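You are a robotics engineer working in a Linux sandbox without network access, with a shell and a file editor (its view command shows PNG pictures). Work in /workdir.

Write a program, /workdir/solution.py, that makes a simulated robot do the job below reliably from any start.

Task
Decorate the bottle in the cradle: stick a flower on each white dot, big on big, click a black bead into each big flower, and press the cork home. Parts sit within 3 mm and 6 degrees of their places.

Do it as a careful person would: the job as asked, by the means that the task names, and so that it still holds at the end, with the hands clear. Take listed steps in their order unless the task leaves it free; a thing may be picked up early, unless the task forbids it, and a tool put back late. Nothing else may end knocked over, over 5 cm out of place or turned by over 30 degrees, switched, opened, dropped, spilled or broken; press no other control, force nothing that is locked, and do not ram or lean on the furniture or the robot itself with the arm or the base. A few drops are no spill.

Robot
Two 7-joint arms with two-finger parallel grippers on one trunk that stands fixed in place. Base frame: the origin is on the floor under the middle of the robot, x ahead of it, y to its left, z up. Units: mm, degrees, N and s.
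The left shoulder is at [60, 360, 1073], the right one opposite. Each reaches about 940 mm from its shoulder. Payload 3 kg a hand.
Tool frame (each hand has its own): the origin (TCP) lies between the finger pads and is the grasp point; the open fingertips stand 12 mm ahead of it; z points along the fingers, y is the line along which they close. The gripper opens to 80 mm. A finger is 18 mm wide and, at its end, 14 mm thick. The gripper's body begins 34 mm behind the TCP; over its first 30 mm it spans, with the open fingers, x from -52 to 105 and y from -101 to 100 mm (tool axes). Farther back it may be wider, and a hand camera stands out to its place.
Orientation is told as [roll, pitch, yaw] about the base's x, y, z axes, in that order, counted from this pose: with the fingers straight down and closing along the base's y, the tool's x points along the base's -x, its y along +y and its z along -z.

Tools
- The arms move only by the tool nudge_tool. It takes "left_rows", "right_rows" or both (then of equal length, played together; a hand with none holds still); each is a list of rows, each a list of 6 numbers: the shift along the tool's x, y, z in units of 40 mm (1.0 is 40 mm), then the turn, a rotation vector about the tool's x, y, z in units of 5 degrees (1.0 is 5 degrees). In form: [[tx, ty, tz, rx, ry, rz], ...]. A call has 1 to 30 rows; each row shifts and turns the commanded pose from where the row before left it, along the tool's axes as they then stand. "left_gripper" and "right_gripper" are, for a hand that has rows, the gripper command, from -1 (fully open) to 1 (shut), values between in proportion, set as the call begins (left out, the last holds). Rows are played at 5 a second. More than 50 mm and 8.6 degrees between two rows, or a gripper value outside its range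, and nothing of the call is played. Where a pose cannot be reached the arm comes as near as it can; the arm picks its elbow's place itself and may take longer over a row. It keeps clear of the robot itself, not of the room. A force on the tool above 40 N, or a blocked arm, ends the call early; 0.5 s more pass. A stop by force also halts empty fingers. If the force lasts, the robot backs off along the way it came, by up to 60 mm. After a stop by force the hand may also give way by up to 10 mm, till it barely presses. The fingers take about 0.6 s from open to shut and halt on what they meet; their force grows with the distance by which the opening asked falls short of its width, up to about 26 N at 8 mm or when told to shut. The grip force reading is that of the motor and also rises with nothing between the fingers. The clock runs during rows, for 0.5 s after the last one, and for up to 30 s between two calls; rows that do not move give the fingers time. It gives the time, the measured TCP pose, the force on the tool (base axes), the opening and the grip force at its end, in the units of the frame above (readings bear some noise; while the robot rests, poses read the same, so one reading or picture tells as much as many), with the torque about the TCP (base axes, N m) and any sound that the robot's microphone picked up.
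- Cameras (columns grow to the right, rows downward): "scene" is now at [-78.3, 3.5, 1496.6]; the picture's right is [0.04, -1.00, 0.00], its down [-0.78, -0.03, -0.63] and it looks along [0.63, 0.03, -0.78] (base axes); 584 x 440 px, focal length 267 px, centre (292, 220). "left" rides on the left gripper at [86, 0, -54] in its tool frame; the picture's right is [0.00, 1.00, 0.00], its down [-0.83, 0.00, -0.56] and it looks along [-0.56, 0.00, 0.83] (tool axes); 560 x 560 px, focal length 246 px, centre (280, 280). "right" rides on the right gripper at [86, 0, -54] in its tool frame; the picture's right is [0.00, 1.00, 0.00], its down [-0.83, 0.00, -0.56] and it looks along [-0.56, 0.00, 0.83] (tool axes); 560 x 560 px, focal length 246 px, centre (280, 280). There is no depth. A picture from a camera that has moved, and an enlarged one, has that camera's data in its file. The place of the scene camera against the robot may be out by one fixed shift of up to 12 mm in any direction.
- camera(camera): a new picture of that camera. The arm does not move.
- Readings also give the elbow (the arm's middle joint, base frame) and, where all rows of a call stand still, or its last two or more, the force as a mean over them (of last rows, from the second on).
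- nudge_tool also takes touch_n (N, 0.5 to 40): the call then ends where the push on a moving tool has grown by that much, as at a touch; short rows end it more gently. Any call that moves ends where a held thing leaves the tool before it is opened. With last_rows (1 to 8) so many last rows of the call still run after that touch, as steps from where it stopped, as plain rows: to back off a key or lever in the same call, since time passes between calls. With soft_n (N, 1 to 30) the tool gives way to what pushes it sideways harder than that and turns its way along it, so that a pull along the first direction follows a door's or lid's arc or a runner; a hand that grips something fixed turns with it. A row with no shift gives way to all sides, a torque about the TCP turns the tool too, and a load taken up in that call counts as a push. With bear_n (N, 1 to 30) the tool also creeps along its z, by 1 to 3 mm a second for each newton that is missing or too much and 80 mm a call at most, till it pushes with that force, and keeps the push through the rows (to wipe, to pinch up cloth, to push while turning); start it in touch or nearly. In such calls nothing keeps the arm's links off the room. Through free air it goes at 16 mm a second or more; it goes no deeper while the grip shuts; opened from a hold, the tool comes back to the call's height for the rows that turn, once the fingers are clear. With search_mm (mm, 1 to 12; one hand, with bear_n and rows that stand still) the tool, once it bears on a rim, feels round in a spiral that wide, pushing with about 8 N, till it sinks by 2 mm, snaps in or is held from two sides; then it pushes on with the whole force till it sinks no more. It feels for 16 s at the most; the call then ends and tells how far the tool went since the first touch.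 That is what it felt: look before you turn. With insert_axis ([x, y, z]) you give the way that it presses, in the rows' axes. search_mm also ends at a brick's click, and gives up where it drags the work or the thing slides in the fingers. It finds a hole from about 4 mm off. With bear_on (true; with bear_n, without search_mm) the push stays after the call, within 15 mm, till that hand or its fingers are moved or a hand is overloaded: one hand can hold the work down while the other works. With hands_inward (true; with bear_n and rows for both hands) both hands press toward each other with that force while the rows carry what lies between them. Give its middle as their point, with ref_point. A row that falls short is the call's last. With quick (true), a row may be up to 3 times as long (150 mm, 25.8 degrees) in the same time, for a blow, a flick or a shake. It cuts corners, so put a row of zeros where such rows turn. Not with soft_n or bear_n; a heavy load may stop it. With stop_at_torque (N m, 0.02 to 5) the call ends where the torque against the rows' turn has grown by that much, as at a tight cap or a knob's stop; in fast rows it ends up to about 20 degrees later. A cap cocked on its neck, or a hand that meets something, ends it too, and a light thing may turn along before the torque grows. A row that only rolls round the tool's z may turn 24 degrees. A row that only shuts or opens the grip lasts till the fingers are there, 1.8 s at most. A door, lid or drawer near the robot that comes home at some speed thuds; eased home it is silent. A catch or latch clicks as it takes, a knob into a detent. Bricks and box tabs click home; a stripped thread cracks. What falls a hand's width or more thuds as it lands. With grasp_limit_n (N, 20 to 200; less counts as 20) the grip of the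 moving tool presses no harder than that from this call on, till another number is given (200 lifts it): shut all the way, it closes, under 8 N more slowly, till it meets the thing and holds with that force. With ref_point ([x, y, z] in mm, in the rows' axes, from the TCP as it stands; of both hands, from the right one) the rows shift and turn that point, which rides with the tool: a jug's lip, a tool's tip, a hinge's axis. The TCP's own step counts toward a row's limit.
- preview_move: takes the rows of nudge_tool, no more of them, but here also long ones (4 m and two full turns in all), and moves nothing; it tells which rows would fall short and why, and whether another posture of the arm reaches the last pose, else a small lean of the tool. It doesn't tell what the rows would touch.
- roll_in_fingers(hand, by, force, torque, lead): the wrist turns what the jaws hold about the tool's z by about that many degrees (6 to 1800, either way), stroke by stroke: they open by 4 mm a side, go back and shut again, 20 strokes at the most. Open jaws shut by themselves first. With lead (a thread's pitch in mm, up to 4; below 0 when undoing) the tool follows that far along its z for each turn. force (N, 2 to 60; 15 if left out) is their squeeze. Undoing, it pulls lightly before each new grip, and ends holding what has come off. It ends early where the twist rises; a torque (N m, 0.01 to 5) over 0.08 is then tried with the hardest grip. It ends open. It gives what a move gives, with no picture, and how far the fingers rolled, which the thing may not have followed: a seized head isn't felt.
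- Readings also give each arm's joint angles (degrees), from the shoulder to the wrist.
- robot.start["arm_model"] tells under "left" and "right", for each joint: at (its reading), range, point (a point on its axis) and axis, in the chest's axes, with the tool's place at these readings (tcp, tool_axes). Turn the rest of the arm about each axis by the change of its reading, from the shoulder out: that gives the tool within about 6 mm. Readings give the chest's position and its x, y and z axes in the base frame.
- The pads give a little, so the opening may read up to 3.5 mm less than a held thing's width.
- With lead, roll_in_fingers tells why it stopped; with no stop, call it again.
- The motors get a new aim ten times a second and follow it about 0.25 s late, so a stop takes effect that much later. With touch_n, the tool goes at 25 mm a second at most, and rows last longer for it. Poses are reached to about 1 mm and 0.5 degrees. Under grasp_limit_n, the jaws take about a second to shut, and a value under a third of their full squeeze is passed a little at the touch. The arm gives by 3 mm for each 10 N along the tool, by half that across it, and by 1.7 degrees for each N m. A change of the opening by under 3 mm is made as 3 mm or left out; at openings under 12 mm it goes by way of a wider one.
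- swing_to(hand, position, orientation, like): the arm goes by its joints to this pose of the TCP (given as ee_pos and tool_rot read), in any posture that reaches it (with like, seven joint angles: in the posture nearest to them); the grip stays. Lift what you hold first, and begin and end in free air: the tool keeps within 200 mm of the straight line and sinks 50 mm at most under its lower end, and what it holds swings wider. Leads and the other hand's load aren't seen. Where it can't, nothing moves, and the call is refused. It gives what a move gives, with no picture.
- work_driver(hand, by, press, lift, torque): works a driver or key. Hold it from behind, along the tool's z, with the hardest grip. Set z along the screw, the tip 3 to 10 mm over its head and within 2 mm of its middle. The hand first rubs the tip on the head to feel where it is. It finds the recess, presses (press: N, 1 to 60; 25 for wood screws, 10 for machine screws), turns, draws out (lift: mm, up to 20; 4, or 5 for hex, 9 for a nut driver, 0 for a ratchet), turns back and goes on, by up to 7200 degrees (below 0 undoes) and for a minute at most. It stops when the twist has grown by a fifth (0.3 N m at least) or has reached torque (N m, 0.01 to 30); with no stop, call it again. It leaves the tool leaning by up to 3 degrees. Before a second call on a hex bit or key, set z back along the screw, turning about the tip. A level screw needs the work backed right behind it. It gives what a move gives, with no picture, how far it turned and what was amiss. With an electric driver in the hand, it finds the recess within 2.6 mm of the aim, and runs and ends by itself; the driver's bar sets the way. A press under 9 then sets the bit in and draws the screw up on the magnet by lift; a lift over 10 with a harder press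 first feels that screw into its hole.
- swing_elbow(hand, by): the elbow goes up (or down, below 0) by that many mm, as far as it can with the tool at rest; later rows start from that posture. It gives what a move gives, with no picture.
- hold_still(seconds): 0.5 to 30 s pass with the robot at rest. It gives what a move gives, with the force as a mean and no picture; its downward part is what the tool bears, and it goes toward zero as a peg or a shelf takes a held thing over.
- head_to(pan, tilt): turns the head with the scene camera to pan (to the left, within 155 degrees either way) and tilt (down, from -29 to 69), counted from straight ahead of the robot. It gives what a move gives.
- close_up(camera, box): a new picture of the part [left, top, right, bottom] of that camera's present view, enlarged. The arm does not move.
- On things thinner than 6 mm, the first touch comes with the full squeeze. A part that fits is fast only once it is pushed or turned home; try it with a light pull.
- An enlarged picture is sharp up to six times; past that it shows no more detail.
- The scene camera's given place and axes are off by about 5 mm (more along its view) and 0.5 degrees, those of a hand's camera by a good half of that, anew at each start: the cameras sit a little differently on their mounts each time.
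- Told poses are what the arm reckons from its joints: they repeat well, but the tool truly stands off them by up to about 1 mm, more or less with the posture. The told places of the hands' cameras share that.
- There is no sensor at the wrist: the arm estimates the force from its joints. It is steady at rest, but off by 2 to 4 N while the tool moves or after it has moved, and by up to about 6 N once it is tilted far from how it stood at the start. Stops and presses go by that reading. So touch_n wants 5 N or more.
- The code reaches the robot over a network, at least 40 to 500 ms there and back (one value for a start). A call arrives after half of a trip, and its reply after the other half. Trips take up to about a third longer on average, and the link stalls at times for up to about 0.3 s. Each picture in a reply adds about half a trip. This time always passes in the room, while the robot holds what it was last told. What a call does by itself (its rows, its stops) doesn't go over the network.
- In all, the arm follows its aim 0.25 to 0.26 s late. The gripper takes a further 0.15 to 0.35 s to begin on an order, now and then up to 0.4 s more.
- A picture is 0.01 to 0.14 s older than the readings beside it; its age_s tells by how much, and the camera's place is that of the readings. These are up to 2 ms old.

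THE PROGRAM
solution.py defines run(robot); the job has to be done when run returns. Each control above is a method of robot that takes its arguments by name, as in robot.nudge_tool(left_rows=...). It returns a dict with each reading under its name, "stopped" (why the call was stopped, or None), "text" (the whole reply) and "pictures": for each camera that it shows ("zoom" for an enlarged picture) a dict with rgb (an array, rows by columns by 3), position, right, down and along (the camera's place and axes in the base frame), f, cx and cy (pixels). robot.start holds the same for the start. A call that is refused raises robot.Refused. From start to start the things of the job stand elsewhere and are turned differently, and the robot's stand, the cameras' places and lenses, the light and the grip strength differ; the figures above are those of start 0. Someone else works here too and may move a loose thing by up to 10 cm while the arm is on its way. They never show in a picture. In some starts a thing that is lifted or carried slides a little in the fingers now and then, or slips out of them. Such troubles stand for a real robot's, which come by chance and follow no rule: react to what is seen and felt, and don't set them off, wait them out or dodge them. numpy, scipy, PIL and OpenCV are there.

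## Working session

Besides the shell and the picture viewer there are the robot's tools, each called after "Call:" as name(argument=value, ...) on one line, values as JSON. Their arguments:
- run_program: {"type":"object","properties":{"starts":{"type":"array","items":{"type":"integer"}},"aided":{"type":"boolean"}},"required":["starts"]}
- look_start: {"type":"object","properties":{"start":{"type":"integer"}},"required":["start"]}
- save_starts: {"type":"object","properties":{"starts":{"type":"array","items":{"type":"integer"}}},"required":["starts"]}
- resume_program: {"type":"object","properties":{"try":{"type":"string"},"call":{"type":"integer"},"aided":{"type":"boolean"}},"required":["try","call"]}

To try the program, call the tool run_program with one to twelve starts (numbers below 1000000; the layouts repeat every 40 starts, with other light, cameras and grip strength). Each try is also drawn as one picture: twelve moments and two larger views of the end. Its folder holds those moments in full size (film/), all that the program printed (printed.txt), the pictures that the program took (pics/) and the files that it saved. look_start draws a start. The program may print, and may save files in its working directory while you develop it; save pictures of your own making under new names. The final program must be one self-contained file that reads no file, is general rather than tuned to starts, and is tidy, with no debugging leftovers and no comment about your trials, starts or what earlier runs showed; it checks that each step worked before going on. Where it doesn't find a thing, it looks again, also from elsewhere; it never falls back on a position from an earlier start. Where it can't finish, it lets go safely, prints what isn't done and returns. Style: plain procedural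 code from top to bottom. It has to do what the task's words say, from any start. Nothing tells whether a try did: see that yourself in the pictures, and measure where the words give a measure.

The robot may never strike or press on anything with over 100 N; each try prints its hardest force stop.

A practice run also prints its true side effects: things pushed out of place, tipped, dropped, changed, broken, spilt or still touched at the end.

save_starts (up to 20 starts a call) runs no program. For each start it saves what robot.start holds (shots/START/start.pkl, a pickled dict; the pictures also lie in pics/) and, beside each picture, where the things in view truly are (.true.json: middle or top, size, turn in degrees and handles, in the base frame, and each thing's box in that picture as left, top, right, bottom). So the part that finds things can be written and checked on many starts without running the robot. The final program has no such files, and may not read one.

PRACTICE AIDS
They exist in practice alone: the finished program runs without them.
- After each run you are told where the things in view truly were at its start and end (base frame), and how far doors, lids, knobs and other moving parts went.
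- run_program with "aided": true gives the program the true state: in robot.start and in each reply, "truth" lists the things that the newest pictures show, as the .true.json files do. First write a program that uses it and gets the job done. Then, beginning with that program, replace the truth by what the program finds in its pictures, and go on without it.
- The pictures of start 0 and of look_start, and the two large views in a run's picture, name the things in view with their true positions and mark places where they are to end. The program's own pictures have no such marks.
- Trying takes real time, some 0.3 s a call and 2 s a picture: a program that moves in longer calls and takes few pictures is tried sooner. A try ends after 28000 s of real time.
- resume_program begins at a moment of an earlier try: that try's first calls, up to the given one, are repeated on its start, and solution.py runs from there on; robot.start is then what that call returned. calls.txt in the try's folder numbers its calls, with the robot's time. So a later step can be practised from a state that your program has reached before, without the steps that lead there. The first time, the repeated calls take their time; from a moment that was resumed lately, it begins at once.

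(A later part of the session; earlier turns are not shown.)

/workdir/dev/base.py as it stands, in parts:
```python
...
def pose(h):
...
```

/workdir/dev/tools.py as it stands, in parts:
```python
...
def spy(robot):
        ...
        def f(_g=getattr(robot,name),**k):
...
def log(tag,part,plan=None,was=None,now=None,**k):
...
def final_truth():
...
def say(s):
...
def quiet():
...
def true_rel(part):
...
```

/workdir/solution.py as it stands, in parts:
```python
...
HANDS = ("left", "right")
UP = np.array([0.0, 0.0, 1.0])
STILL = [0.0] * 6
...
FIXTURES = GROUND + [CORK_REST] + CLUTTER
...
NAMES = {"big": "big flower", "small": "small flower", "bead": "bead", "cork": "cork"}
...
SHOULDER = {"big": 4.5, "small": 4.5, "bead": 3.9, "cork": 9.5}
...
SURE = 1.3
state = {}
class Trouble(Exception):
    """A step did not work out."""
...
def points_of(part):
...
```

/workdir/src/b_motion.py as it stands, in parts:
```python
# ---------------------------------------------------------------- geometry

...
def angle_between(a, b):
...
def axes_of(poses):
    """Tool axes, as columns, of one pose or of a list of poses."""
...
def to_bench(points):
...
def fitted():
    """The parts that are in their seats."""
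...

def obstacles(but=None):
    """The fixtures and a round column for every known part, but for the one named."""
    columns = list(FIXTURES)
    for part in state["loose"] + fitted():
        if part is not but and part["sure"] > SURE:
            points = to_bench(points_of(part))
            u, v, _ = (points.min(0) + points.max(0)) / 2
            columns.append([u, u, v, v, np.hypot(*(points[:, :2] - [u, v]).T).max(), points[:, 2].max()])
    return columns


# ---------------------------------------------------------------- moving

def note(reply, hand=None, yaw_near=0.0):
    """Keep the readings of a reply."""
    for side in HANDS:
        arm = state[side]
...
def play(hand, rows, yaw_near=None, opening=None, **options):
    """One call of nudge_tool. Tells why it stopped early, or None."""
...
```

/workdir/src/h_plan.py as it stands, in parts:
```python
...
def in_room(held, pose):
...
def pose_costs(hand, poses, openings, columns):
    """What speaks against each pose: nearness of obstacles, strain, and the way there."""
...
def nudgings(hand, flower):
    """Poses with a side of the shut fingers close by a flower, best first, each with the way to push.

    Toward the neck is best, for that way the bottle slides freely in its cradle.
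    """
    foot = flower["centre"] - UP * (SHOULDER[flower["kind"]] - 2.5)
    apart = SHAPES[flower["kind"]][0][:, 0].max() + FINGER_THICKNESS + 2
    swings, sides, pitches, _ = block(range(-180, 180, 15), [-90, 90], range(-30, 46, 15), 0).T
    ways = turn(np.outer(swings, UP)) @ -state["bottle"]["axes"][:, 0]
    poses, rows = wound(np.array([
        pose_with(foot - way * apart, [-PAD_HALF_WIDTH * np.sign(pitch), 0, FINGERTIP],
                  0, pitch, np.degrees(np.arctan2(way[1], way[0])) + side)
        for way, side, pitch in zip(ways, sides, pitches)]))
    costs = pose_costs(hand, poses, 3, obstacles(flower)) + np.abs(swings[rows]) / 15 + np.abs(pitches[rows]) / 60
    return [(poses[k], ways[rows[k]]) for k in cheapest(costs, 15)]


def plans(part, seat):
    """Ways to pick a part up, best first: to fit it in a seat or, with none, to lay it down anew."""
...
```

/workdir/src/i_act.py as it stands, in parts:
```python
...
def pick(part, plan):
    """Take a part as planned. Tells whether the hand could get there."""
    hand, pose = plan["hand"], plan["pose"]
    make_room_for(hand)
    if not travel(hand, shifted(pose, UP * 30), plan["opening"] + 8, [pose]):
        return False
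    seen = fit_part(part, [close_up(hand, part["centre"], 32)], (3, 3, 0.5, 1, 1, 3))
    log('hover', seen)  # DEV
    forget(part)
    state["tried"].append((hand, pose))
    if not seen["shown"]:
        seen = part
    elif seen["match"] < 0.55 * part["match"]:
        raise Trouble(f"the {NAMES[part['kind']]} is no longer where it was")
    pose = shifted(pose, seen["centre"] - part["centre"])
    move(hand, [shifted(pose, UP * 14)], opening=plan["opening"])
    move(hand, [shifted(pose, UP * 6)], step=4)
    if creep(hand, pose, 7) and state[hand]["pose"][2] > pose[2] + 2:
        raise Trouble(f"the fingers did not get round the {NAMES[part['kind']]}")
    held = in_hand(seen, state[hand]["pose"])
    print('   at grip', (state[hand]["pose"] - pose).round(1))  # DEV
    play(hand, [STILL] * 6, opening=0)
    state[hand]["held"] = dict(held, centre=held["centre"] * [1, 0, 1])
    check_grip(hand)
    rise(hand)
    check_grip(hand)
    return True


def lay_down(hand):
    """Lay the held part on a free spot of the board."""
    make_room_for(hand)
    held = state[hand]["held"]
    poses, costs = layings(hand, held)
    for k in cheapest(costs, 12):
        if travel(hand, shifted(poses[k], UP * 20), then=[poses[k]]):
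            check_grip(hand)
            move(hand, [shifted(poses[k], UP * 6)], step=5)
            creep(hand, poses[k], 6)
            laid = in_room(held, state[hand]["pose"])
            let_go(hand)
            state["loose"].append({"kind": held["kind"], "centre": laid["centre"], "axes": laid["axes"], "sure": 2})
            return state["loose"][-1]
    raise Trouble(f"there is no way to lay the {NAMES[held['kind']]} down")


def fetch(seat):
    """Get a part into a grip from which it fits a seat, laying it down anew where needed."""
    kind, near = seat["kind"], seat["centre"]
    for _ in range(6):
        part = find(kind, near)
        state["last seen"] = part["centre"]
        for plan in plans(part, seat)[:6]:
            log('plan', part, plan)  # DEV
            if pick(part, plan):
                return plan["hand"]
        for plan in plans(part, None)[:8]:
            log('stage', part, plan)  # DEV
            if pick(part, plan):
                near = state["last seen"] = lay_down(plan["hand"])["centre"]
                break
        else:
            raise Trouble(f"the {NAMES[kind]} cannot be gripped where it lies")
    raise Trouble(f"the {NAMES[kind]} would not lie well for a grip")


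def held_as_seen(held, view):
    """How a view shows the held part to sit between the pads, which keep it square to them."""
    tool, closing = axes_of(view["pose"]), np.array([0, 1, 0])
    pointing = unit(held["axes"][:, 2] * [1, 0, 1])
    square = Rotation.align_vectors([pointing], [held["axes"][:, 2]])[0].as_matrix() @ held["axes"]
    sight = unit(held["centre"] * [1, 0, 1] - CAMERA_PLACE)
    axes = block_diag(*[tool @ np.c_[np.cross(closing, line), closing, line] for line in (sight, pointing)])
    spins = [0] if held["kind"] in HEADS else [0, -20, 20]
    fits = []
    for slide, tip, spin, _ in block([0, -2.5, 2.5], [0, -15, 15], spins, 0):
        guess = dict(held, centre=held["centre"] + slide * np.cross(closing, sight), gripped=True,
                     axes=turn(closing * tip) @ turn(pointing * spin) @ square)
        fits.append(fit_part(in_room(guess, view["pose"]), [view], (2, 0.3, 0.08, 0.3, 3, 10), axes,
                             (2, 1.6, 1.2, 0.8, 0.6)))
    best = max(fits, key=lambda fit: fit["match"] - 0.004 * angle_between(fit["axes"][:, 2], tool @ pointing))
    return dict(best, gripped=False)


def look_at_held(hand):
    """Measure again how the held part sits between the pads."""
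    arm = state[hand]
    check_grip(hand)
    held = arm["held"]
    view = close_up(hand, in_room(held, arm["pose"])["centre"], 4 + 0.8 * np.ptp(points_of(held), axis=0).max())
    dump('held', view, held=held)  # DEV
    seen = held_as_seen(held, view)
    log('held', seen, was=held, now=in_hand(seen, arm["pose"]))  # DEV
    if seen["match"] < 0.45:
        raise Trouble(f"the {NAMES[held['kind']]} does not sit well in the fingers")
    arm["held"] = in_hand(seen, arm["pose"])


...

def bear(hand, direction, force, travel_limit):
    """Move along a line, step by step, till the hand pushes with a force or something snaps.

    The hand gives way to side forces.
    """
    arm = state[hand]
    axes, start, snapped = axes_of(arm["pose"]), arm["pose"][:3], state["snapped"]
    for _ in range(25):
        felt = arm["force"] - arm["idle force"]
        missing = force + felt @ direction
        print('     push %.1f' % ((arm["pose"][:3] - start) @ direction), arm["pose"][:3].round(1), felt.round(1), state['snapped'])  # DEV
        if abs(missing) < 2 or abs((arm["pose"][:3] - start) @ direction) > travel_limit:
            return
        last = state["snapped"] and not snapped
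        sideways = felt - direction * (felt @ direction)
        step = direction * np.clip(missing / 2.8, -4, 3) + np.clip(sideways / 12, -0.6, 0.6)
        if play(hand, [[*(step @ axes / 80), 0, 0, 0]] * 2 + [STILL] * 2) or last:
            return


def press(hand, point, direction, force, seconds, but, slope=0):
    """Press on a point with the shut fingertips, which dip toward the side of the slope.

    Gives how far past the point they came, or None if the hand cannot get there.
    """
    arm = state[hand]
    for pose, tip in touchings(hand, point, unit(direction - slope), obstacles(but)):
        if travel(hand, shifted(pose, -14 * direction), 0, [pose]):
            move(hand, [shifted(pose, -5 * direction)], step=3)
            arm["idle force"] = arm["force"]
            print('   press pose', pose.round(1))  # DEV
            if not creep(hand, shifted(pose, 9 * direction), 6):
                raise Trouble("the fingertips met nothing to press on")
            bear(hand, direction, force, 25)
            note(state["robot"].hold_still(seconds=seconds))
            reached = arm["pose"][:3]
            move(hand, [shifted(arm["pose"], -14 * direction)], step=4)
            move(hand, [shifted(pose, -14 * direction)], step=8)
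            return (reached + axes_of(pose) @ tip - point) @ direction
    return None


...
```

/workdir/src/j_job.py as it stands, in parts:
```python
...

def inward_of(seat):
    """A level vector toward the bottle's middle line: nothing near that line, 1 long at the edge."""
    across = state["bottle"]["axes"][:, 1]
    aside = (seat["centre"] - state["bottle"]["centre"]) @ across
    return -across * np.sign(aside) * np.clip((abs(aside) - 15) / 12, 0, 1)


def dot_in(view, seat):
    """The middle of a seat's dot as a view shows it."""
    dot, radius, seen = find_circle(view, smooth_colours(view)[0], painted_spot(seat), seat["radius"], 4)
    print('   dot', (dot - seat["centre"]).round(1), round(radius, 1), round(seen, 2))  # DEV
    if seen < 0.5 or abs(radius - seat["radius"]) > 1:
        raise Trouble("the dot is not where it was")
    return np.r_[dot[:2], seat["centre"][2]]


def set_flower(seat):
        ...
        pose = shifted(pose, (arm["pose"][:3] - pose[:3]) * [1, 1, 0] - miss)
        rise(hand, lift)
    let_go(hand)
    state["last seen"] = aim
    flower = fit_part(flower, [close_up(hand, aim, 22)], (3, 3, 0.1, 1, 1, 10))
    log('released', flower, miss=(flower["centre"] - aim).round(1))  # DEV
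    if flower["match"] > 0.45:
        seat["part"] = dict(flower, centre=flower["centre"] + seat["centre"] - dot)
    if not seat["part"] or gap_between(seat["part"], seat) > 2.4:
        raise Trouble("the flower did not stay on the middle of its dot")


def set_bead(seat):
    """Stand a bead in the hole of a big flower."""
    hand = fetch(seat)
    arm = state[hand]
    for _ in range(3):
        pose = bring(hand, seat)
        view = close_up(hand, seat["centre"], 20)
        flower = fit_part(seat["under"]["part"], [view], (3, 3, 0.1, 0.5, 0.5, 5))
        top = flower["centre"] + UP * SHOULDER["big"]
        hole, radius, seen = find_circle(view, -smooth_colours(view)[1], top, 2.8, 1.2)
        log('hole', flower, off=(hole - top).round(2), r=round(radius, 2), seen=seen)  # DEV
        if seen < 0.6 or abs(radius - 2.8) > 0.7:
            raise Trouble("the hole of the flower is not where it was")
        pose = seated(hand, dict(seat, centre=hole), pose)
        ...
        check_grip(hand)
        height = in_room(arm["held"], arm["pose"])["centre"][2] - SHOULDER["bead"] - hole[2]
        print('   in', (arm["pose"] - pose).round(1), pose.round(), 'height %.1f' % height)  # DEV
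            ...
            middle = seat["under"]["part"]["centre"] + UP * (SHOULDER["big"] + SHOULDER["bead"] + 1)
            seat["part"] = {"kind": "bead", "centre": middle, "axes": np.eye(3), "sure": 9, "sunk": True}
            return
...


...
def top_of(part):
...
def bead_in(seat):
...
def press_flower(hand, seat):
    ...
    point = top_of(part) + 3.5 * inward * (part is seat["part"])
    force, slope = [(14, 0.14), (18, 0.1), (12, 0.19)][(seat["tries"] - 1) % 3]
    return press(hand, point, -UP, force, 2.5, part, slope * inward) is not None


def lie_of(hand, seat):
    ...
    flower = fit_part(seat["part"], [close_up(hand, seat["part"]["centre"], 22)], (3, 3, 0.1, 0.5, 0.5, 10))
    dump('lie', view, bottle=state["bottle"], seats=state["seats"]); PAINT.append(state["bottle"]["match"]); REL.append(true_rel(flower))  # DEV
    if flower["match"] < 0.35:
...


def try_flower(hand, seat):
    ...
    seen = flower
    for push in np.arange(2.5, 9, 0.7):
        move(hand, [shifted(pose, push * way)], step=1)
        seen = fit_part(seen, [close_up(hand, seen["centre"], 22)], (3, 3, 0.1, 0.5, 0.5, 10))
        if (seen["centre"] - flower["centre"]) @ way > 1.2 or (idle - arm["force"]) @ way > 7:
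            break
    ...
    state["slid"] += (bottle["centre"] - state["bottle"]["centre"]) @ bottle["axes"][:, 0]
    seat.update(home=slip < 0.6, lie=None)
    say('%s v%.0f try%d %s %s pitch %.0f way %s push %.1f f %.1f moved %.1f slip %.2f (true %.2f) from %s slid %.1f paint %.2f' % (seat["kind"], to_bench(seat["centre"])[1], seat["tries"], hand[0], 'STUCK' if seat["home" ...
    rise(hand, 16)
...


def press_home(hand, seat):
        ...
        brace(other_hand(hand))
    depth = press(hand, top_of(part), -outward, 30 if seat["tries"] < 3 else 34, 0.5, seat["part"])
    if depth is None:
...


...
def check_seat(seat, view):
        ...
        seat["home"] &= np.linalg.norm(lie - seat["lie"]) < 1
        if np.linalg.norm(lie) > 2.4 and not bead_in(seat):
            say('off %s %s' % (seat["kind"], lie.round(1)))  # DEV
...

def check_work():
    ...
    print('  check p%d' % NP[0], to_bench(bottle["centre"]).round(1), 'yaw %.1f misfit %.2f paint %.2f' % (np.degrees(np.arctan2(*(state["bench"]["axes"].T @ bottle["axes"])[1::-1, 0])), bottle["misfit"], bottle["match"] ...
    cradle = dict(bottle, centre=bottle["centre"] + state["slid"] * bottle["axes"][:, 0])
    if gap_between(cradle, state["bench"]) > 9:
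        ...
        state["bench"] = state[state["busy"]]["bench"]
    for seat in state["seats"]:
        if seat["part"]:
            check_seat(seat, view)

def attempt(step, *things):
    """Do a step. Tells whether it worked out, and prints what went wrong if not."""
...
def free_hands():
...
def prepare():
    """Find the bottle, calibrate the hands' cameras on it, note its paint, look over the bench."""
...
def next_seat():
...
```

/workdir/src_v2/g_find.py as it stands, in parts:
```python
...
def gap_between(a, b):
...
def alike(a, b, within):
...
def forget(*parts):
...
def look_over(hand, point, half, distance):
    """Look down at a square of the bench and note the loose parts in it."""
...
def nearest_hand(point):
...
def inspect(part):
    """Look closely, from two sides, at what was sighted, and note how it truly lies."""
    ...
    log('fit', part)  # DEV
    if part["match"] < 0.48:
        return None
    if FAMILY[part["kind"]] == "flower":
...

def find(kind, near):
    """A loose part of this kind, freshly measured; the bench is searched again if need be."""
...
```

View /tmp/m.png

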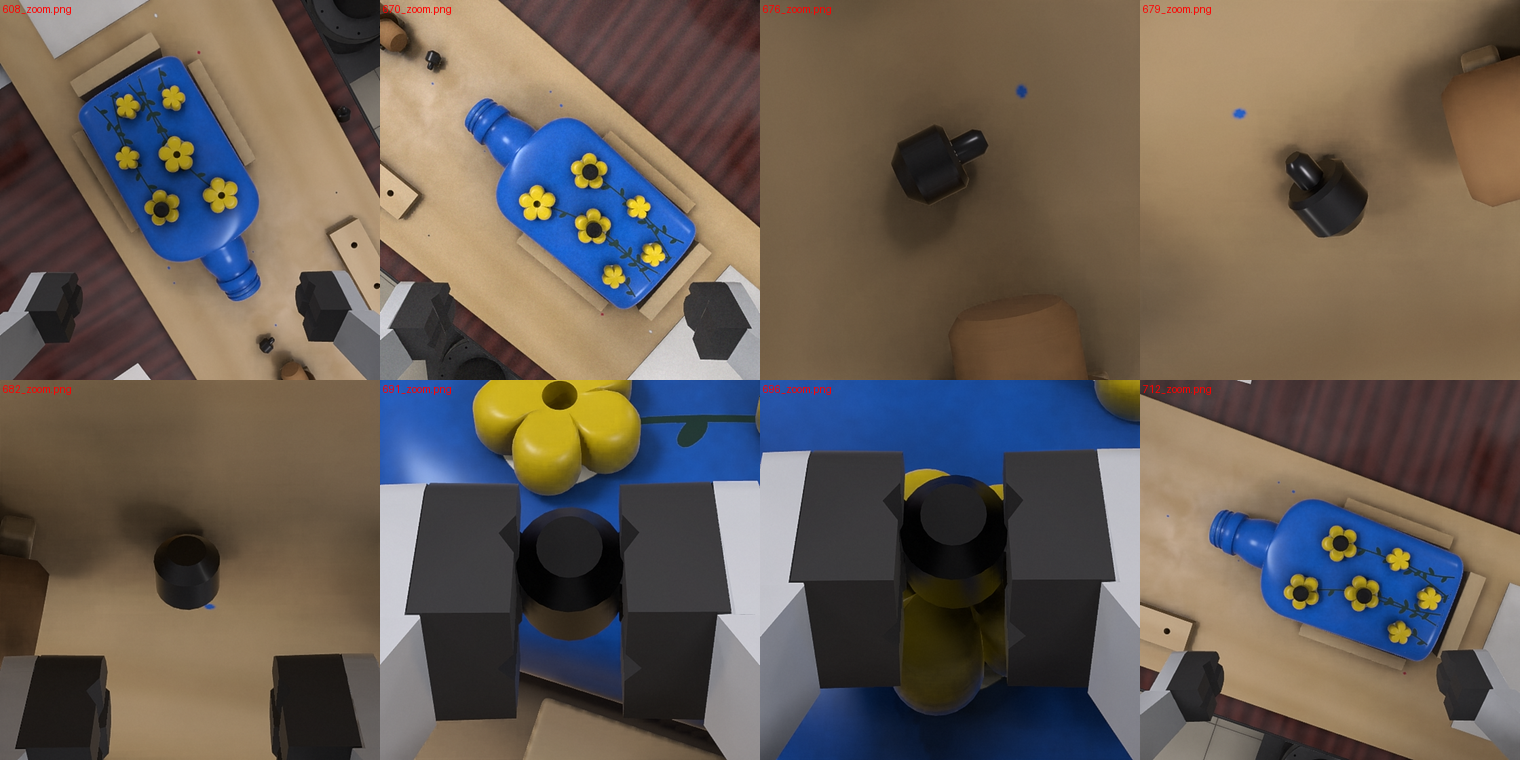

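```bash
cd /workdir; for s in 3 4 0 24; do echo == $s; grep -E "press pose|push |^# (big|small)" runs/034_start$s/log.txt | python3 -c "
import sys,re
buf=[]
for l in sys.stdin:
    if 'press pose' in l: buf=[]; pp=[round(float(x)) for x in re.findall(r'-?[\d.]+(?:e[+-]\d+)?',l.split('[')[1])]
    elif l.startswith('#'): print(l[2:28].strip(),pp[3:],' '.join(buf))
    else:
        a=re.findall(r'\[([^\]]*)\]',l); p=[float(x) for x in a[0].split()]; f=[float(x) for x in a[1].split()]
        buf.append('z%.1f(%.0f,%.0f,%.0f)'%(p[2]-800,*f))
"; done
```

```text
== 3
big v-21 try1 r loose pitc [0, 5, 43] z35.0(-1,-1,1) z34.9(-1,-2,6) z34.8(-3,-4,12) z34.8(-2,-2,11) z34.8(-3,-2,13)
big v-20 try2 l STUCK pitc [0, 3, 37] z34.9(1,2,1) z34.9(-0,3,6) z34.8(-2,2,11) z34.7(-1,2,13) z34.7(-2,3,17)
big v23 try1 r loose pitch [0, -5, 46] z35.2(-1,-0,1) z35.1(-3,-2,6) z35.1(-4,-1,11) z35.1(-2,-1,12)
big v24 try2 l STUCK pitch [0, -4, 40] z35.0(-1,1,-1) z34.9(-3,2,4) z34.9(-3,3,8) z34.8(-5,4,14) z34.8(-3,2,16) z34.8(-3,2,16)
big v-9 try1 r STUCK pitch [0, 0, 102] z34.4(0,-0,-1) z34.4(-2,-1,5) z34.4(-4,-2,10) z34.4(-2,-2,12) z34.4(-1,0,13)
small v26 try2 r STUCK pit [0, -6, 41] z34.9(-0,-1,0) z34.7(-3,-2,6) z34.6(-2,-3,10) z34.5(-2,-2,15) z34.4(-3,-3,17)
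small v-29 try1 r STUCK pi [0, 7, 42] z34.8(1,-1,2) z34.5(-0,-2,7) z34.4(-2,-3,11) z34.4(-1,-2,12) z34.2(-2,-2,14)
small v6 try1 r STUCK pitc [0, 0, 60] z34.5(-0,0,1) z34.4(-2,-1,7) z34.4(-1,-1,12) z34.4(-1,-1,11) z34.4(-1,0,13)
big v-20 try3 l STUCK pitc [0, -6, -138] z45.2(-0,-1,1) z45.0(-1,0,6) z44.9(-3,1,10) z45.0(-1,1,11)
== 4
big v-22 try1 r STUCK pitc [0, 5, 43] z35.0(-1,-0,-0) z35.0(-4,-2,5) z34.9(-3,-3,10) z34.9(-4,-2,12)
big v22 try1 r STUCK pitch [0, -5, 46] z34.9(-1,1,-1) z34.8(-3,-0,4) z34.8(-4,-2,10) z34.8(-4,-3,14)
big v-9 try1 r STUCK pitch [0, 0, 144] z34.1(-1,-0,-0) z34.1(-3,-2,6) z34.1(-5,-3,11) z34.1(-3,-3,13)
small v26 try1 r STUCK pit [0, -8, 41] z34.7(-1,2,-2) z34.7(-2,2,3) z34.6(-2,0,9) z34.5(-3,0,12)
small v-26 try1 r STUCK pi [0, 7, 43] z34.7(0,0,1) z34.5(-1,-1,6) z34.3(-1,0,10) z34.3(-2,-0,13)
small v7 try1 l loose pitc [0, 0, -114] z34.1(0,-1,1) z34.0(-2,0,6) z34.0(-3,2,11) z33.9(-1,2,12)
small v7 try2 l STUCK pitc [0, 0, -156] z34.0(-1,0,0) z34.0(-3,2,6) z33.9(-2,2,10) z33.9(-4,2,16) z33.9(-3,2,15) z33.9(-4,3,17)
== 0
big v-22 try1 l STUCK pitc [0, 5, 42] z35.3(-0,-0,-0) z35.2(-2,1,6) z35.1(-2,2,12) z35.1(-3,0,14)
big v23 try1 r STUCK pitch [0, 5, 222] z35.2(-0,-0,1) z35.2(-2,-1,7) z35.1(-3,-3,12)
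big v-6 try1 r STUCK pitch [0, 0, 102] z34.7(-0,0,0) z34.7(-2,-1,6) z34.7(-1,-2,12) z34.6(-2,-3,14)
small v28 try1 l STUCK pit [0, 8, -137] z34.9(-0,-1,0) z34.8(0,0,5) z34.6(-2,2,11) z34.6(-2,0,13)
small v-24 try1 r STUCK pi [0, 8, 44] z34.9(0,1,1) z34.7(0,-1,6) z34.6(-2,-2,12) z34.6(-2,-2,12) z34.5(-2,-1,14)
small v10 try1 r STUCK pit [0, 0, 60] z34.8(-1,-1,1) z34.7(-3,-2,6) z34.6(-3,-1,11) z34.6(-4,-4,13)
== 24
big v-20 try1 l STUCK pitc [0, 5, 0] z35.7(-0,-0,-0) z35.6(-3,0,6) z35.5(-5,-1,11) z35.5(-3,-0,12)
big v24 try2 l STUCK pitch [0, -4, -2] z35.4(0,-2,0) z35.3(-2,-1,6) z35.3(-2,-0,11) z35.3(-4,0,16) z35.3(-3,0,16) z35.3(-2,1,17)
big v-7 try1 l STUCK pitch [0, 0, -90] z34.7(-0,-0,0) z34.7(-2,1,6) z34.7(-5,2,13)
small v28 try1 l STUCK pit [0, -8, 1] z35.7(-0,-0,0) z35.5(-0,0,5) z35.3(-1,1,10) z35.3(-2,1,12) z35.0(-2,2,14)
small v-25 try1 l STUCK pi [0, 8, 2] z35.2(-1,-1,1) z35.0(-2,-1,6) z34.9(-2,-1,11) z34.8(-3,0,13)
small v7 try1 r STUCK pitc [0, -15, 36] z36.0(1,0,2) z35.9(-0,-1,6) z35.8(-2,-2,11) z35.8(-0,-2,12)
big v-20 try2 l loose pitc [0, -3, -174] z45.8(1,0,-1) z45.7(-0,1,4) z45.5(-1,0,10) z45.4(-3,1,16) z45.4(-4,1,18)
big v-19 try3 l STUCK pitc [0, -7, -180] z45.8(0,0,1) z45.6(-2,1,6) z45.4(-3,1,10)
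```

```bash
cd /workdir; grep -B6 -A3 "does not sit" runs/034_start3/log.txt | cut -c1-170; grep -h "  held " runs/034_*/log.txt | awk '{print $3}' | sort | uniq -c; grep -h "  held " runs/034_*/log.txt | grep -o "\(big\|small\|bead\|cork\).* m [0-9.]*" | awk '{print $1,$NF}' | sort | tr '\n' ' '; grep -h "^    x" runs/034_*/log.txt | cut -c1-200 | head -30
```

```text
SEAT small [44. 26. 22.] try 0 t 445
  fit p107 small [  32 -121  -16] tilt 0 m 0.90 err [0.6 0.  1.3] tt 0
  plan right [ 605 -138  782    0    0  210] op 23 cost 1.9 c [ 0.  -0.5  8.4]
  hover p108 small [  32 -121  -17] tilt 0 m 0.91 err [0.2 0.1 0.5] tt 0
   at grip [-0.  -0.1 -0.5 -0.2 -0.1 -0.2]
  held p109 small [35  6 49] tilt 1 m 0.43 err [-0.  -0.2  0.2] tt 0 c [0.1 0.1 7.9] d [-0.   0.1 -0. ] dang 0.7
the small flower does not sit well in the fingers
# ! fill: the small flower does not sit well in the fingers
  check p110 [-4.1  0.2  0. ] yaw -1.3 misfit 0.44 paint 1.00
   TRUE bottle [0.5 0.3 0.5] tilt 90 yaw 44.0
   seat p110 big [-18 -22  26] tilt 0 m 0.76 err [ 0.1 -0.2 -1.2] tt 0 off [ 0.8 -0.6]
     12 bead
     14 big
      6 cork
     13 small
bead 0.58 bead 0.60 bead 0.62 bead 0.64 bead 0.65 bead 0.65 bead 0.68 bead 0.72 bead 0.74 bead 0.74 bead 0.78 bead 0.78 big 0.70 big 0.76 big 0.77 big 0.78 big 0.78 big 0.81 big 0.83 big 0.84 big 0.85 big 0.85 big 0.86 big 0.86 big 0.87 big 0.88 cork 0.47 cork 0.48 cork 0.76 cork 0.77 cork 0.79 cork 0.80 small 0.43 small 0.75 small 0.77 small 0.78 small 0.80 small 0.81 small 0.83 small 0.83 small 0.84 small 0.85 small 0.86 small 0.86 small 0.88     x right 0 [671 198 953   0  30 200] [687 132 933   0 -15  80] right hand would fall short: row 3, 4 (row 3: the arm is stretched; short by 2.0 mm and 4.0 degrees; another posture of the arm reache
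    x right 0 [595 207 910   0 -30   0] [671 199 952   0  30 200] right hand would fall short: row 5, 6, 7 (row 5: the arm is stretched; short by 5.0 mm and 8.0 degrees; another posture of the arm rea
    x right 0 [715 114 875   0 -15   0] [671 209 952   0  30 200] right hand would fall short: row 3, 4, 5, 6, 7 (row 3: the arm is stretched; short by 6.0 mm and 8.0 degrees; another posture of the a
    x right 0 [617 -73 907   0  30 -20] [748 -40 908   0  30 140] right hand would fall short: row 2, 3, 4, 5, 6, 7 (row 2: joint 1 at its end (1 is at the shoulder); short by 18.0 mm and 21.0 degrees
    x right 90 [617 -73 907   0  30 -20] [748 -40 908   0  30 140] right hand would fall short: row 9 (row 9: joint 1 at its end (1 is at the shoulder); short by 7.0 mm and 0.0 degrees; another postur
    x right 200 [617 -73 907   0  30 -20] [748 -40 908   0  30 140] right hand would fall short: row 11 (row 11: joint 1 at its end (1 is at the shoulder); short by 7.0 mm and 0.0 degrees; another pos
    x right -100 [617 -73 907   0  30 -20] [748 -40 908   0  30 140] right hand would fall short: row 2, 3, 4, 5, 6, 7, 8, 9, 10, 11 (row 2: joint 1 at its end (1 is at the shoulder); short by 50.0 mm
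    x right 0 [617 -73 907   0  30 -20] [743 -50 908   0  30 160] right hand would fall short: row 2, 3, 4, 5, 6, 7, 8 (row 2: joint 1 at its end (1 is at the shoulder); short by 13.0 mm and 18.0 degr
    x right 0 [ 747 -226  867    0   45 -140] [ 690  156  939    0   45 -100] right hand would fall short: row 2, 3 (row 2: joint 1, 7 at its end (1 is at the shoulder); short by 56.0 mm and 5.0 degre
    x right 90 [ 747 -226  867    0   45 -140] [ 690  156  939    0   45 -100] right hand would fall short: row 4, 5 (row 4: joint 1, 7 at its end (1 is at the shoulder); short by 40.0 mm and 4.0 degr
    x right 200 [ 747 -226  867    0   45 -140] [ 690  156  939    0   45 -100] right hand would fall short: row 6, 7 (row 6: joint 1, 7 at its end (1 is at the shoulder); short by 17.0 mm and 0.0 deg
    x right -100 [ 747 -226  867    0   45 -140] [ 690  156  939    0   45 -100] right hand would fall short: row 2, 3, 4, 5, 6, 7 (row 2: joint 1, 7 at its end (1 is at the shoulder); short by 14.0 m
    x right 0 [ 747 -226  867    0   45 -140] [713 156 939   0  45 -80] right hand would fall short: row 3 (row 3: joint 1, 7 at its end (1 is at the shoulder); short by 107.0 mm and 16.0 degrees; ano
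    x right 90 [ 747 -226  867    0   45 -140] [713 156 939   0  45 -80] right hand would fall short: row 5 (row 5: joint 1, 7 at its end (1 is at the shoulder); short by 68.0 mm and 0.0 degrees; anot
    x right 200 [ 747 -226  867    0   45 -140] [713 156 939   0  45 -80] right hand would fall short: row 7 (row 7: joint 1, 7 at its end (1 is at the shoulder); short by 68.0 mm and 0.0 degrees; ano
    x right -100 [ 747 -226  867    0   45 -140] [713 156 939   0  45 -80] right hand would fall short: row 2, 3, 4, 5, 6, 7 (row 2: joint 1, 7 at its end (1 is at the shoulder); short by 14.0 mm and 
    x right 0 [ 747 -226  867    0   45 -140] [ 668  164  939    0   45 -120] right hand would fall short: row 2, 3 (row 2: joint 1, 7 at its end (1 is at the shoulder); short by 114.0 mm and 5.0 degr
    x right 90 [ 747 -226  867    0   45 -140] [ 668  164  939    0   45 -120] right hand would fall short: row 4, 5 (row 4: joint 1, 6 at its end (1 is at the shoulder); short by 65.0 mm and 3.0 degr
    x right 200 [ 747 -226  867    0   45 -140] [ 668  164  939    0   45 -120] right hand would fall short: row 6, 7 (row 6: joint 1, 6 at its end (1 is at the shoulder); short by 48.0 mm and 0.0 deg
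    x right -100 [ 747 -226  867    0   45 -140] [ 668  164  939    0   45 -120] right hand would fall short: row 2, 3, 4, 5, 6, 7 (row 2: joint 1, 7 at its end (1 is at the shoulder); short by 14.0 m
    x right 0 [ 747 -226  867    0   45 -140] [673 211 952   0  30 200] right hand would fall short: row 6, 7, 8, 9, 10, 11, 12, 13, 14, 15 (row 6: joint 1 at its end (1 is at the shoulder); short by 
    x right 90 [ 747 -226  867    0   45 -140] [673 211 952   0  30 200] right hand would fall short: row 7, 8, 9, 10, 11, 12, 13, 14, 15, 16 (row 7: joint 1 at its end (1 is at the shoulder); short b
    x right 200 [ 747 -226  867    0   45 -140] [673 211 952   0  30 200] right hand would fall short: row 11, 12, 13, 14, 17, 18 (row 11: joint 1 at its end (1 is at the shoulder); short by 20.0 mm a
    x right -100 [ 747 -226  867    0   45 -140] [673 211 952   0  30 200] right hand would fall short: row 2, 5, 6, 7, 8, 9, 10, 11, 12, 13, 14, 15, 16, 17, 18 (row 2: joint 1, 7 at its end (1 is at 
    x right 0 [ 747 -226  867    0   45 -140] [678 201 952   0  30 220] right hand would fall short: row 6, 7, 8, 9, 10, 11, 12, 13, 14, 15, 16 (row 6: joint 1 at its end (1 is at the shoulder); short
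    x right 90 [ 747 -226  867    0   45 -140] [678 201 952   0  30 220] right hand would fall short: row 7, 8, 9, 10, 11, 12, 13, 14, 15, 16, 17 (row 7: joint 1 at its end (1 is at the shoulder); sho
    x right 200 [ 747 -226  867    0   45 -140] [678 201 952   0  30 220] right hand would fall short: row 19 (row 19: joint 1 at its end (1 is at the shoulder); short by 86.0 mm and 0.0 degrees; anot
    x right -100 [ 747 -226  867    0   45 -140] [678 201 952   0  30 220] right hand would fall short: row 2, 5, 6, 7, 8, 9, 10, 11, 12, 13, 14, 15, 16, 17, 18, 19 (row 2: joint 1, 7 at its end (1 is
    x right 0 [ 747 -226  867    0   45 -140] [671 221 952   0  30 180] right hand would fall short: row 6, 7, 8, 9, 10, 11, 12, 13, 14 (row 6: joint 1 at its end (1 is at the shoulder); short by 36.0
    x right 90 [ 747 -226  867    0   45 -140] [671 221 952   0  30 180] right hand would fall short: row 7, 8, 9, 10, 11, 12, 13, 14, 15 (row 7: joint 1 at its end (1 is at the shoulder); short by 19
```

```bash
cd /workdir; cat > sub.py <<'E'
def sub(f,a,b,n=1):
    f='/workdir/src/'+f if '/' not in f else f
    s=open(f).read(); assert s.count(a)>=1,(f,a); open(f,'w').write(s.replace(a,b) if n==0 else s.replace(a,b,n))
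def between(f,a,b,new):
    f='/workdir/src/'+f
    s=open(f).read(); i=s.index(a); j=s.index(b,i) if b else len(s); open(f,'w').write(s[:i]+new+s[j:])
E
python3 - <<'E'
from sub import *
between('b_motion.py','def obstacles(','# ------','''def obstacles(but=None):
    """The fixtures and a round column for every known part, but for the one named.

    A part that was only sighted, not measured, gets a margin.
    """
    columns = list(FIXTURES)
    for part in state["loose"] + fitted():
        if part is not but and part["sure"] > SURE:
            points, margin = to_bench(points_of(part)), 0 if "match" in part else 8
            u, v, _ = (points.min(0) + points.max(0)) / 2
            radius = np.hypot(*(points[:, :2] - [u, v]).T).max()
            columns.append([u, u, v, v, radius + margin, points[:, 2].max() + 2 * margin])
    return columns


''')
sub('g_find.py','''    if part["match"] < 0.48:
        return None''','''    if part["match"] < 0.48 or any(alike(part, done, 7) for done in fitted()):
        return None''')
sub('g_find.py','''def find(kind, near):''','''def neighbours_of(part):
    """The loose parts that lie close by a part, nearest first, freshly measured."""
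    def near():
        return [other for other in state["loose"] if other is not part and gap_between(other, part) < 60]

    forget(*near())
    look_over(nearest_hand(part["centre"]), part["centre"], 70, 165)
    measured = [inspect(other) for other in near() if other["sure"] > SURE]
    return sorted(filter(None, measured), key=lambda other: gap_between(other, part))


def find(kind, near):''')
between('i_act.py','def fetch(seat)','def held_as_seen','''def lay_anew(part):
    """Pick a part up anyhow and lay it on a free spot. Gives it there, or None."""
    for plan in plans(part, None)[:8]:
        log('stage', part, plan)  # DEV
        if pick(part, plan):
            return lay_down(plan["hand"])
    return None


def fetch(seat):
    """Get a part into a grip from which it fits a seat.

    Where there is no such grip, the part is laid down anew, or else what lies in the way.
    """
    kind, near = seat["kind"], seat["centre"]
    for _ in range(6):
        part = find(kind, near)
        neighbours = neighbours_of(part)
        for plan in plans(part, seat)[:6]:
            log('plan', part, plan)  # DEV
            if pick(part, plan):
                return plan["hand"]
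        laid = lay_anew(part)
        if not laid and not any(lay_anew(other) for other in neighbours):
            raise Trouble(f"the {NAMES[kind]} cannot be gripped where it lies")
        near = (laid or part)["centre"]
    raise Trouble(f"the {NAMES[kind]} would not lie well for a grip")


''')
sub('i_act.py','''    forget(part)
    state["tried"].append((hand, pose))''','''    forget(part)
    state["tried"].append((hand, pose))
    state["last seen"] = part["centre"]''')
sub('i_act.py','''            laid = in_room(held, state[hand]["pose"])
''','''            laid = in_room(held, state[hand]["pose"])
            state["last seen"] = laid["centre"]
''')
sub('i_act.py','seen["match"] < 0.45:','seen["match"] < 0.3:')
between('i_act.py','def bear(','def press(','''def bear(hand, direction, force, travel_limit):
    """Move along a line, step by step, till the hand pushes with a force or something snaps.

    The hand gives way to side forces.
    """
    arm = state[hand]
    axes, start, snapped = axes_of(arm["pose"]), arm["pose"][:3], state["snapped"]
    for _ in range(25):
        felt = arm["force"] - arm["idle force"]
        missing = force + felt @ direction
        print('     push %.1f' % ((arm["pose"][:3] - start) @ direction), arm["pose"][:3].round(1), felt.round(1), state['snapped'])  # DEV
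        if abs(missing) < 2 or abs((arm["pose"][:3] - start) @ direction) > travel_limit:
            return
        sideways = felt - direction * (felt @ direction)
        step = direction * np.clip(missing / 2.8, -4, 3) + np.clip(sideways / 12, -0.6, 0.6)
        if play(hand, [[*(step @ axes / 80), 0, 0, 0]] * 2 + [STILL] * 2) or state["snapped"] != snapped:
            return


''')
sub('i_act.py','''            bear(hand, direction, force, 25)
''','''            if not state["snapped"]:
                bear(hand, direction, force, 25)
''')
sub('h_plan.py','''    Toward the neck is best, for that way the bottle slides freely in its cradle.''','''    Best is along the bottle, which slides freely in its cradle: away from the end stop at first.''')
sub('h_plan.py','''    costs = pose_costs(hand, poses, 3, obstacles(flower)) + np.abs(swings[rows]) / 15 + np.abs(pitches[rows]) / 60
''','''    forth = np.abs(swings) / 15 + state["slid"] / 3
    back = (180 - np.abs(swings)) / 15 + 9 * (state["slid"] < 4)
    costs = pose_costs(hand, poses, 3, obstacles(flower)) + (np.minimum(forth, back) + np.abs(pitches) / 60)[rows]
''')
between('j_job.py','def inward_of','def dot_in','''def inward_of(seat):
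    """The level way from a seat to the bottle's middle line; nothing for a seat near that line."""
    across = state["bottle"]["axes"][:, 1]
    aside = (seat["centre"] - state["bottle"]["centre"]) @ across
    return -across * np.sign(aside) * (abs(aside) > 15)


''')
sub('j_job.py','''    if not seat["part"] or gap_between(seat["part"], seat) > 2.4:''','''        if bead_in(seat):
            bead_in(seat)["centre"][:2] = seat["part"]["centre"][:2]
    if not seat["part"] or gap_between(seat["part"], seat) > 2.4:''')
sub('j_job.py','''            seat["part"] = {"kind": "bead", "centre": middle, "axes": np.eye(3), "sure": 9, "sunk": True}''','''            seat["part"] = dict(bead, centre=middle, axes=np.eye(3), sunk=True)''')
sub('j_job.py','''        height = in_room(arm["held"], arm["pose"])["centre"][2] - SHOULDER["bead"] - hole[2]''','''        bead = in_room(arm["held"], arm["pose"])
        height = bead["centre"][2] - SHOULDER["bead"] - hole[2]''')
sub('j_job.py','''[(14, 0.14), (18, 0.1), (12, 0.19)][(seat["tries"] - 1) % 3]''','''[(18, 0.13), (18, 0.18), (22, 0.13)][(seat["tries"] - 1) % 3]''')
sub('j_job.py','np.arange(2.5, 9, 0.7)','np.arange(2.4, 9, 0.6)')
sub('j_job.py','@ way > 1.2 or','@ way > 1 or')
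sub('j_job.py','slip < 0.6','slip < 0.55')
sub('j_job.py','''    depth = press(hand, top_of(part), -outward, 30 if seat["tries"] < 3 else 34, 0.5, seat["part"])''','''    force = 30 if seat["tries"] < 3 else 34
    depth = press(hand, top_of(part), -outward, force, 0.5, seat["part"], 0.1 * inward_of(seat))''')
sub('j_job.py','''> 2.4 and not bead_in(seat):''','''> 2.4:''')
between('j_job.py','''    cradle = dict(bottle,''','''    for seat in state["seats"]:
        if seat["part"]:
            check_seat''','''    cradle = bottle["centre"] + state["slid"] * bottle["axes"][:, 0]
    turned = angle_between(bottle["axes"][:, 0], state["bench"]["axes"][:, 0]) > 5
    if turned or np.linalg.norm(to_bench(cradle)[:2]) > 5:
        shift, axes = (cradle - state["bench"]["centre"]) * [1, 1, 0], (bottle if turned else state["bench"])["axes"]
        for hand in state["hands"]:
            state[hand]["bench"] = dict(bottle, centre=state[hand]["bench"]["centre"] + shift, axes=axes)
        state["bench"] = state[state["busy"]]["bench"]
''')
s=open('src/j_job.py').read()
i=s.index("    say('%s v%.0f try"); j=s.index('\n',i)
s=s[:i]+"""    say('%s v%.0f try%d %s %s p%.0f way %s push %.1f f %.1f slip %.2f from %s slid %.1f paint %.2f' % (seat["kind"], to_bench(seat["centre"])[1], seat["tries"], hand[0], 'STUCK' if seat["home"] else 'loose', pose[4], (way @ bottle["axes"])[:2].round(1), push, felt, slip, (before @ bottle["axes"])[:2].round(1), state["slid"], min(PAINT[-2:])))  # DEV"""+s[j:]
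s=s.replace("; REL.append(true_rel(flower))","")
open('src/j_job.py','w').write(s)
E
cat > dev/ex20.py <<'E'
def run(robot):
    spy(robot); quiet()
    state.clear()
    state.update(robot=robot, loose=[], seats=[], snapped=False, slid=0)
    for hand in HANDS:
        state[hand] = {"pose": np.zeros(6), "mount": np.zeros(9), "held": None}
    note(robot.start); prepare()
    S=state['seats']; state['seats']=S=[S[0],S[1]]+[s for s in S if s.get('under') is S[0] or s.get('under') is S[1]]
    def work():
        while seat := next_seat():
            attempt(fill,seat); free_hands(); attempt(check_work)
    work()
    for s in S[:2]:
        say('after bead:'); attempt(with_either_hand,try_flower,s); free_hands(); attempt(check_work)
    acts=[(28,0,0.5),(18,0.13,2.5),(28,0.1,0.5),(18,0.18,2.5),(28,0,0.5),(14,0.18,2.5),(28,0.1,0.5),(18,'p',2.5),(28,0,0.5),(18,'p',2.5)]
    for n,(F,sl,t) in enumerate(acts):
        for s in S[:2]:
            s['tries']=0
            if not s['part']:
                say('repick'); attempt(set_flower,s); free_hands(); attempt(check_work)
                if not s['part']: continue
            def step(hand,seat):
                state['snapped']=False
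                if sl=='p': return press(hand,top_of(seat['part'])+17*inward_of(seat),-UP,F,t,seat['part']) is not None
                return press(hand,top_of(bead_in(seat)),-UP,F,t,bead_in(seat),sl*inward_of(seat)) is not None
            say('%s F%d slope %s t%.1f ->'%('was stuck' if s['home'] else 'was loose',F,sl,t))
            attempt(with_either_hand,step,s) and attempt(with_either_hand,try_flower,s)
            free_hands(); attempt(check_work)
    final_truth()
E
cat > mk.sh <<'E'
#!/bin/bash
cd /workdir; cat src/[a-j]_*.py dev/tools.py dev/$1.py > solution.py; python3 -m pyflakes solution.py 2>/dev/null; python3 -m py_compile solution.py
E
./mk.sh ex20
```

```text
(no output)
```

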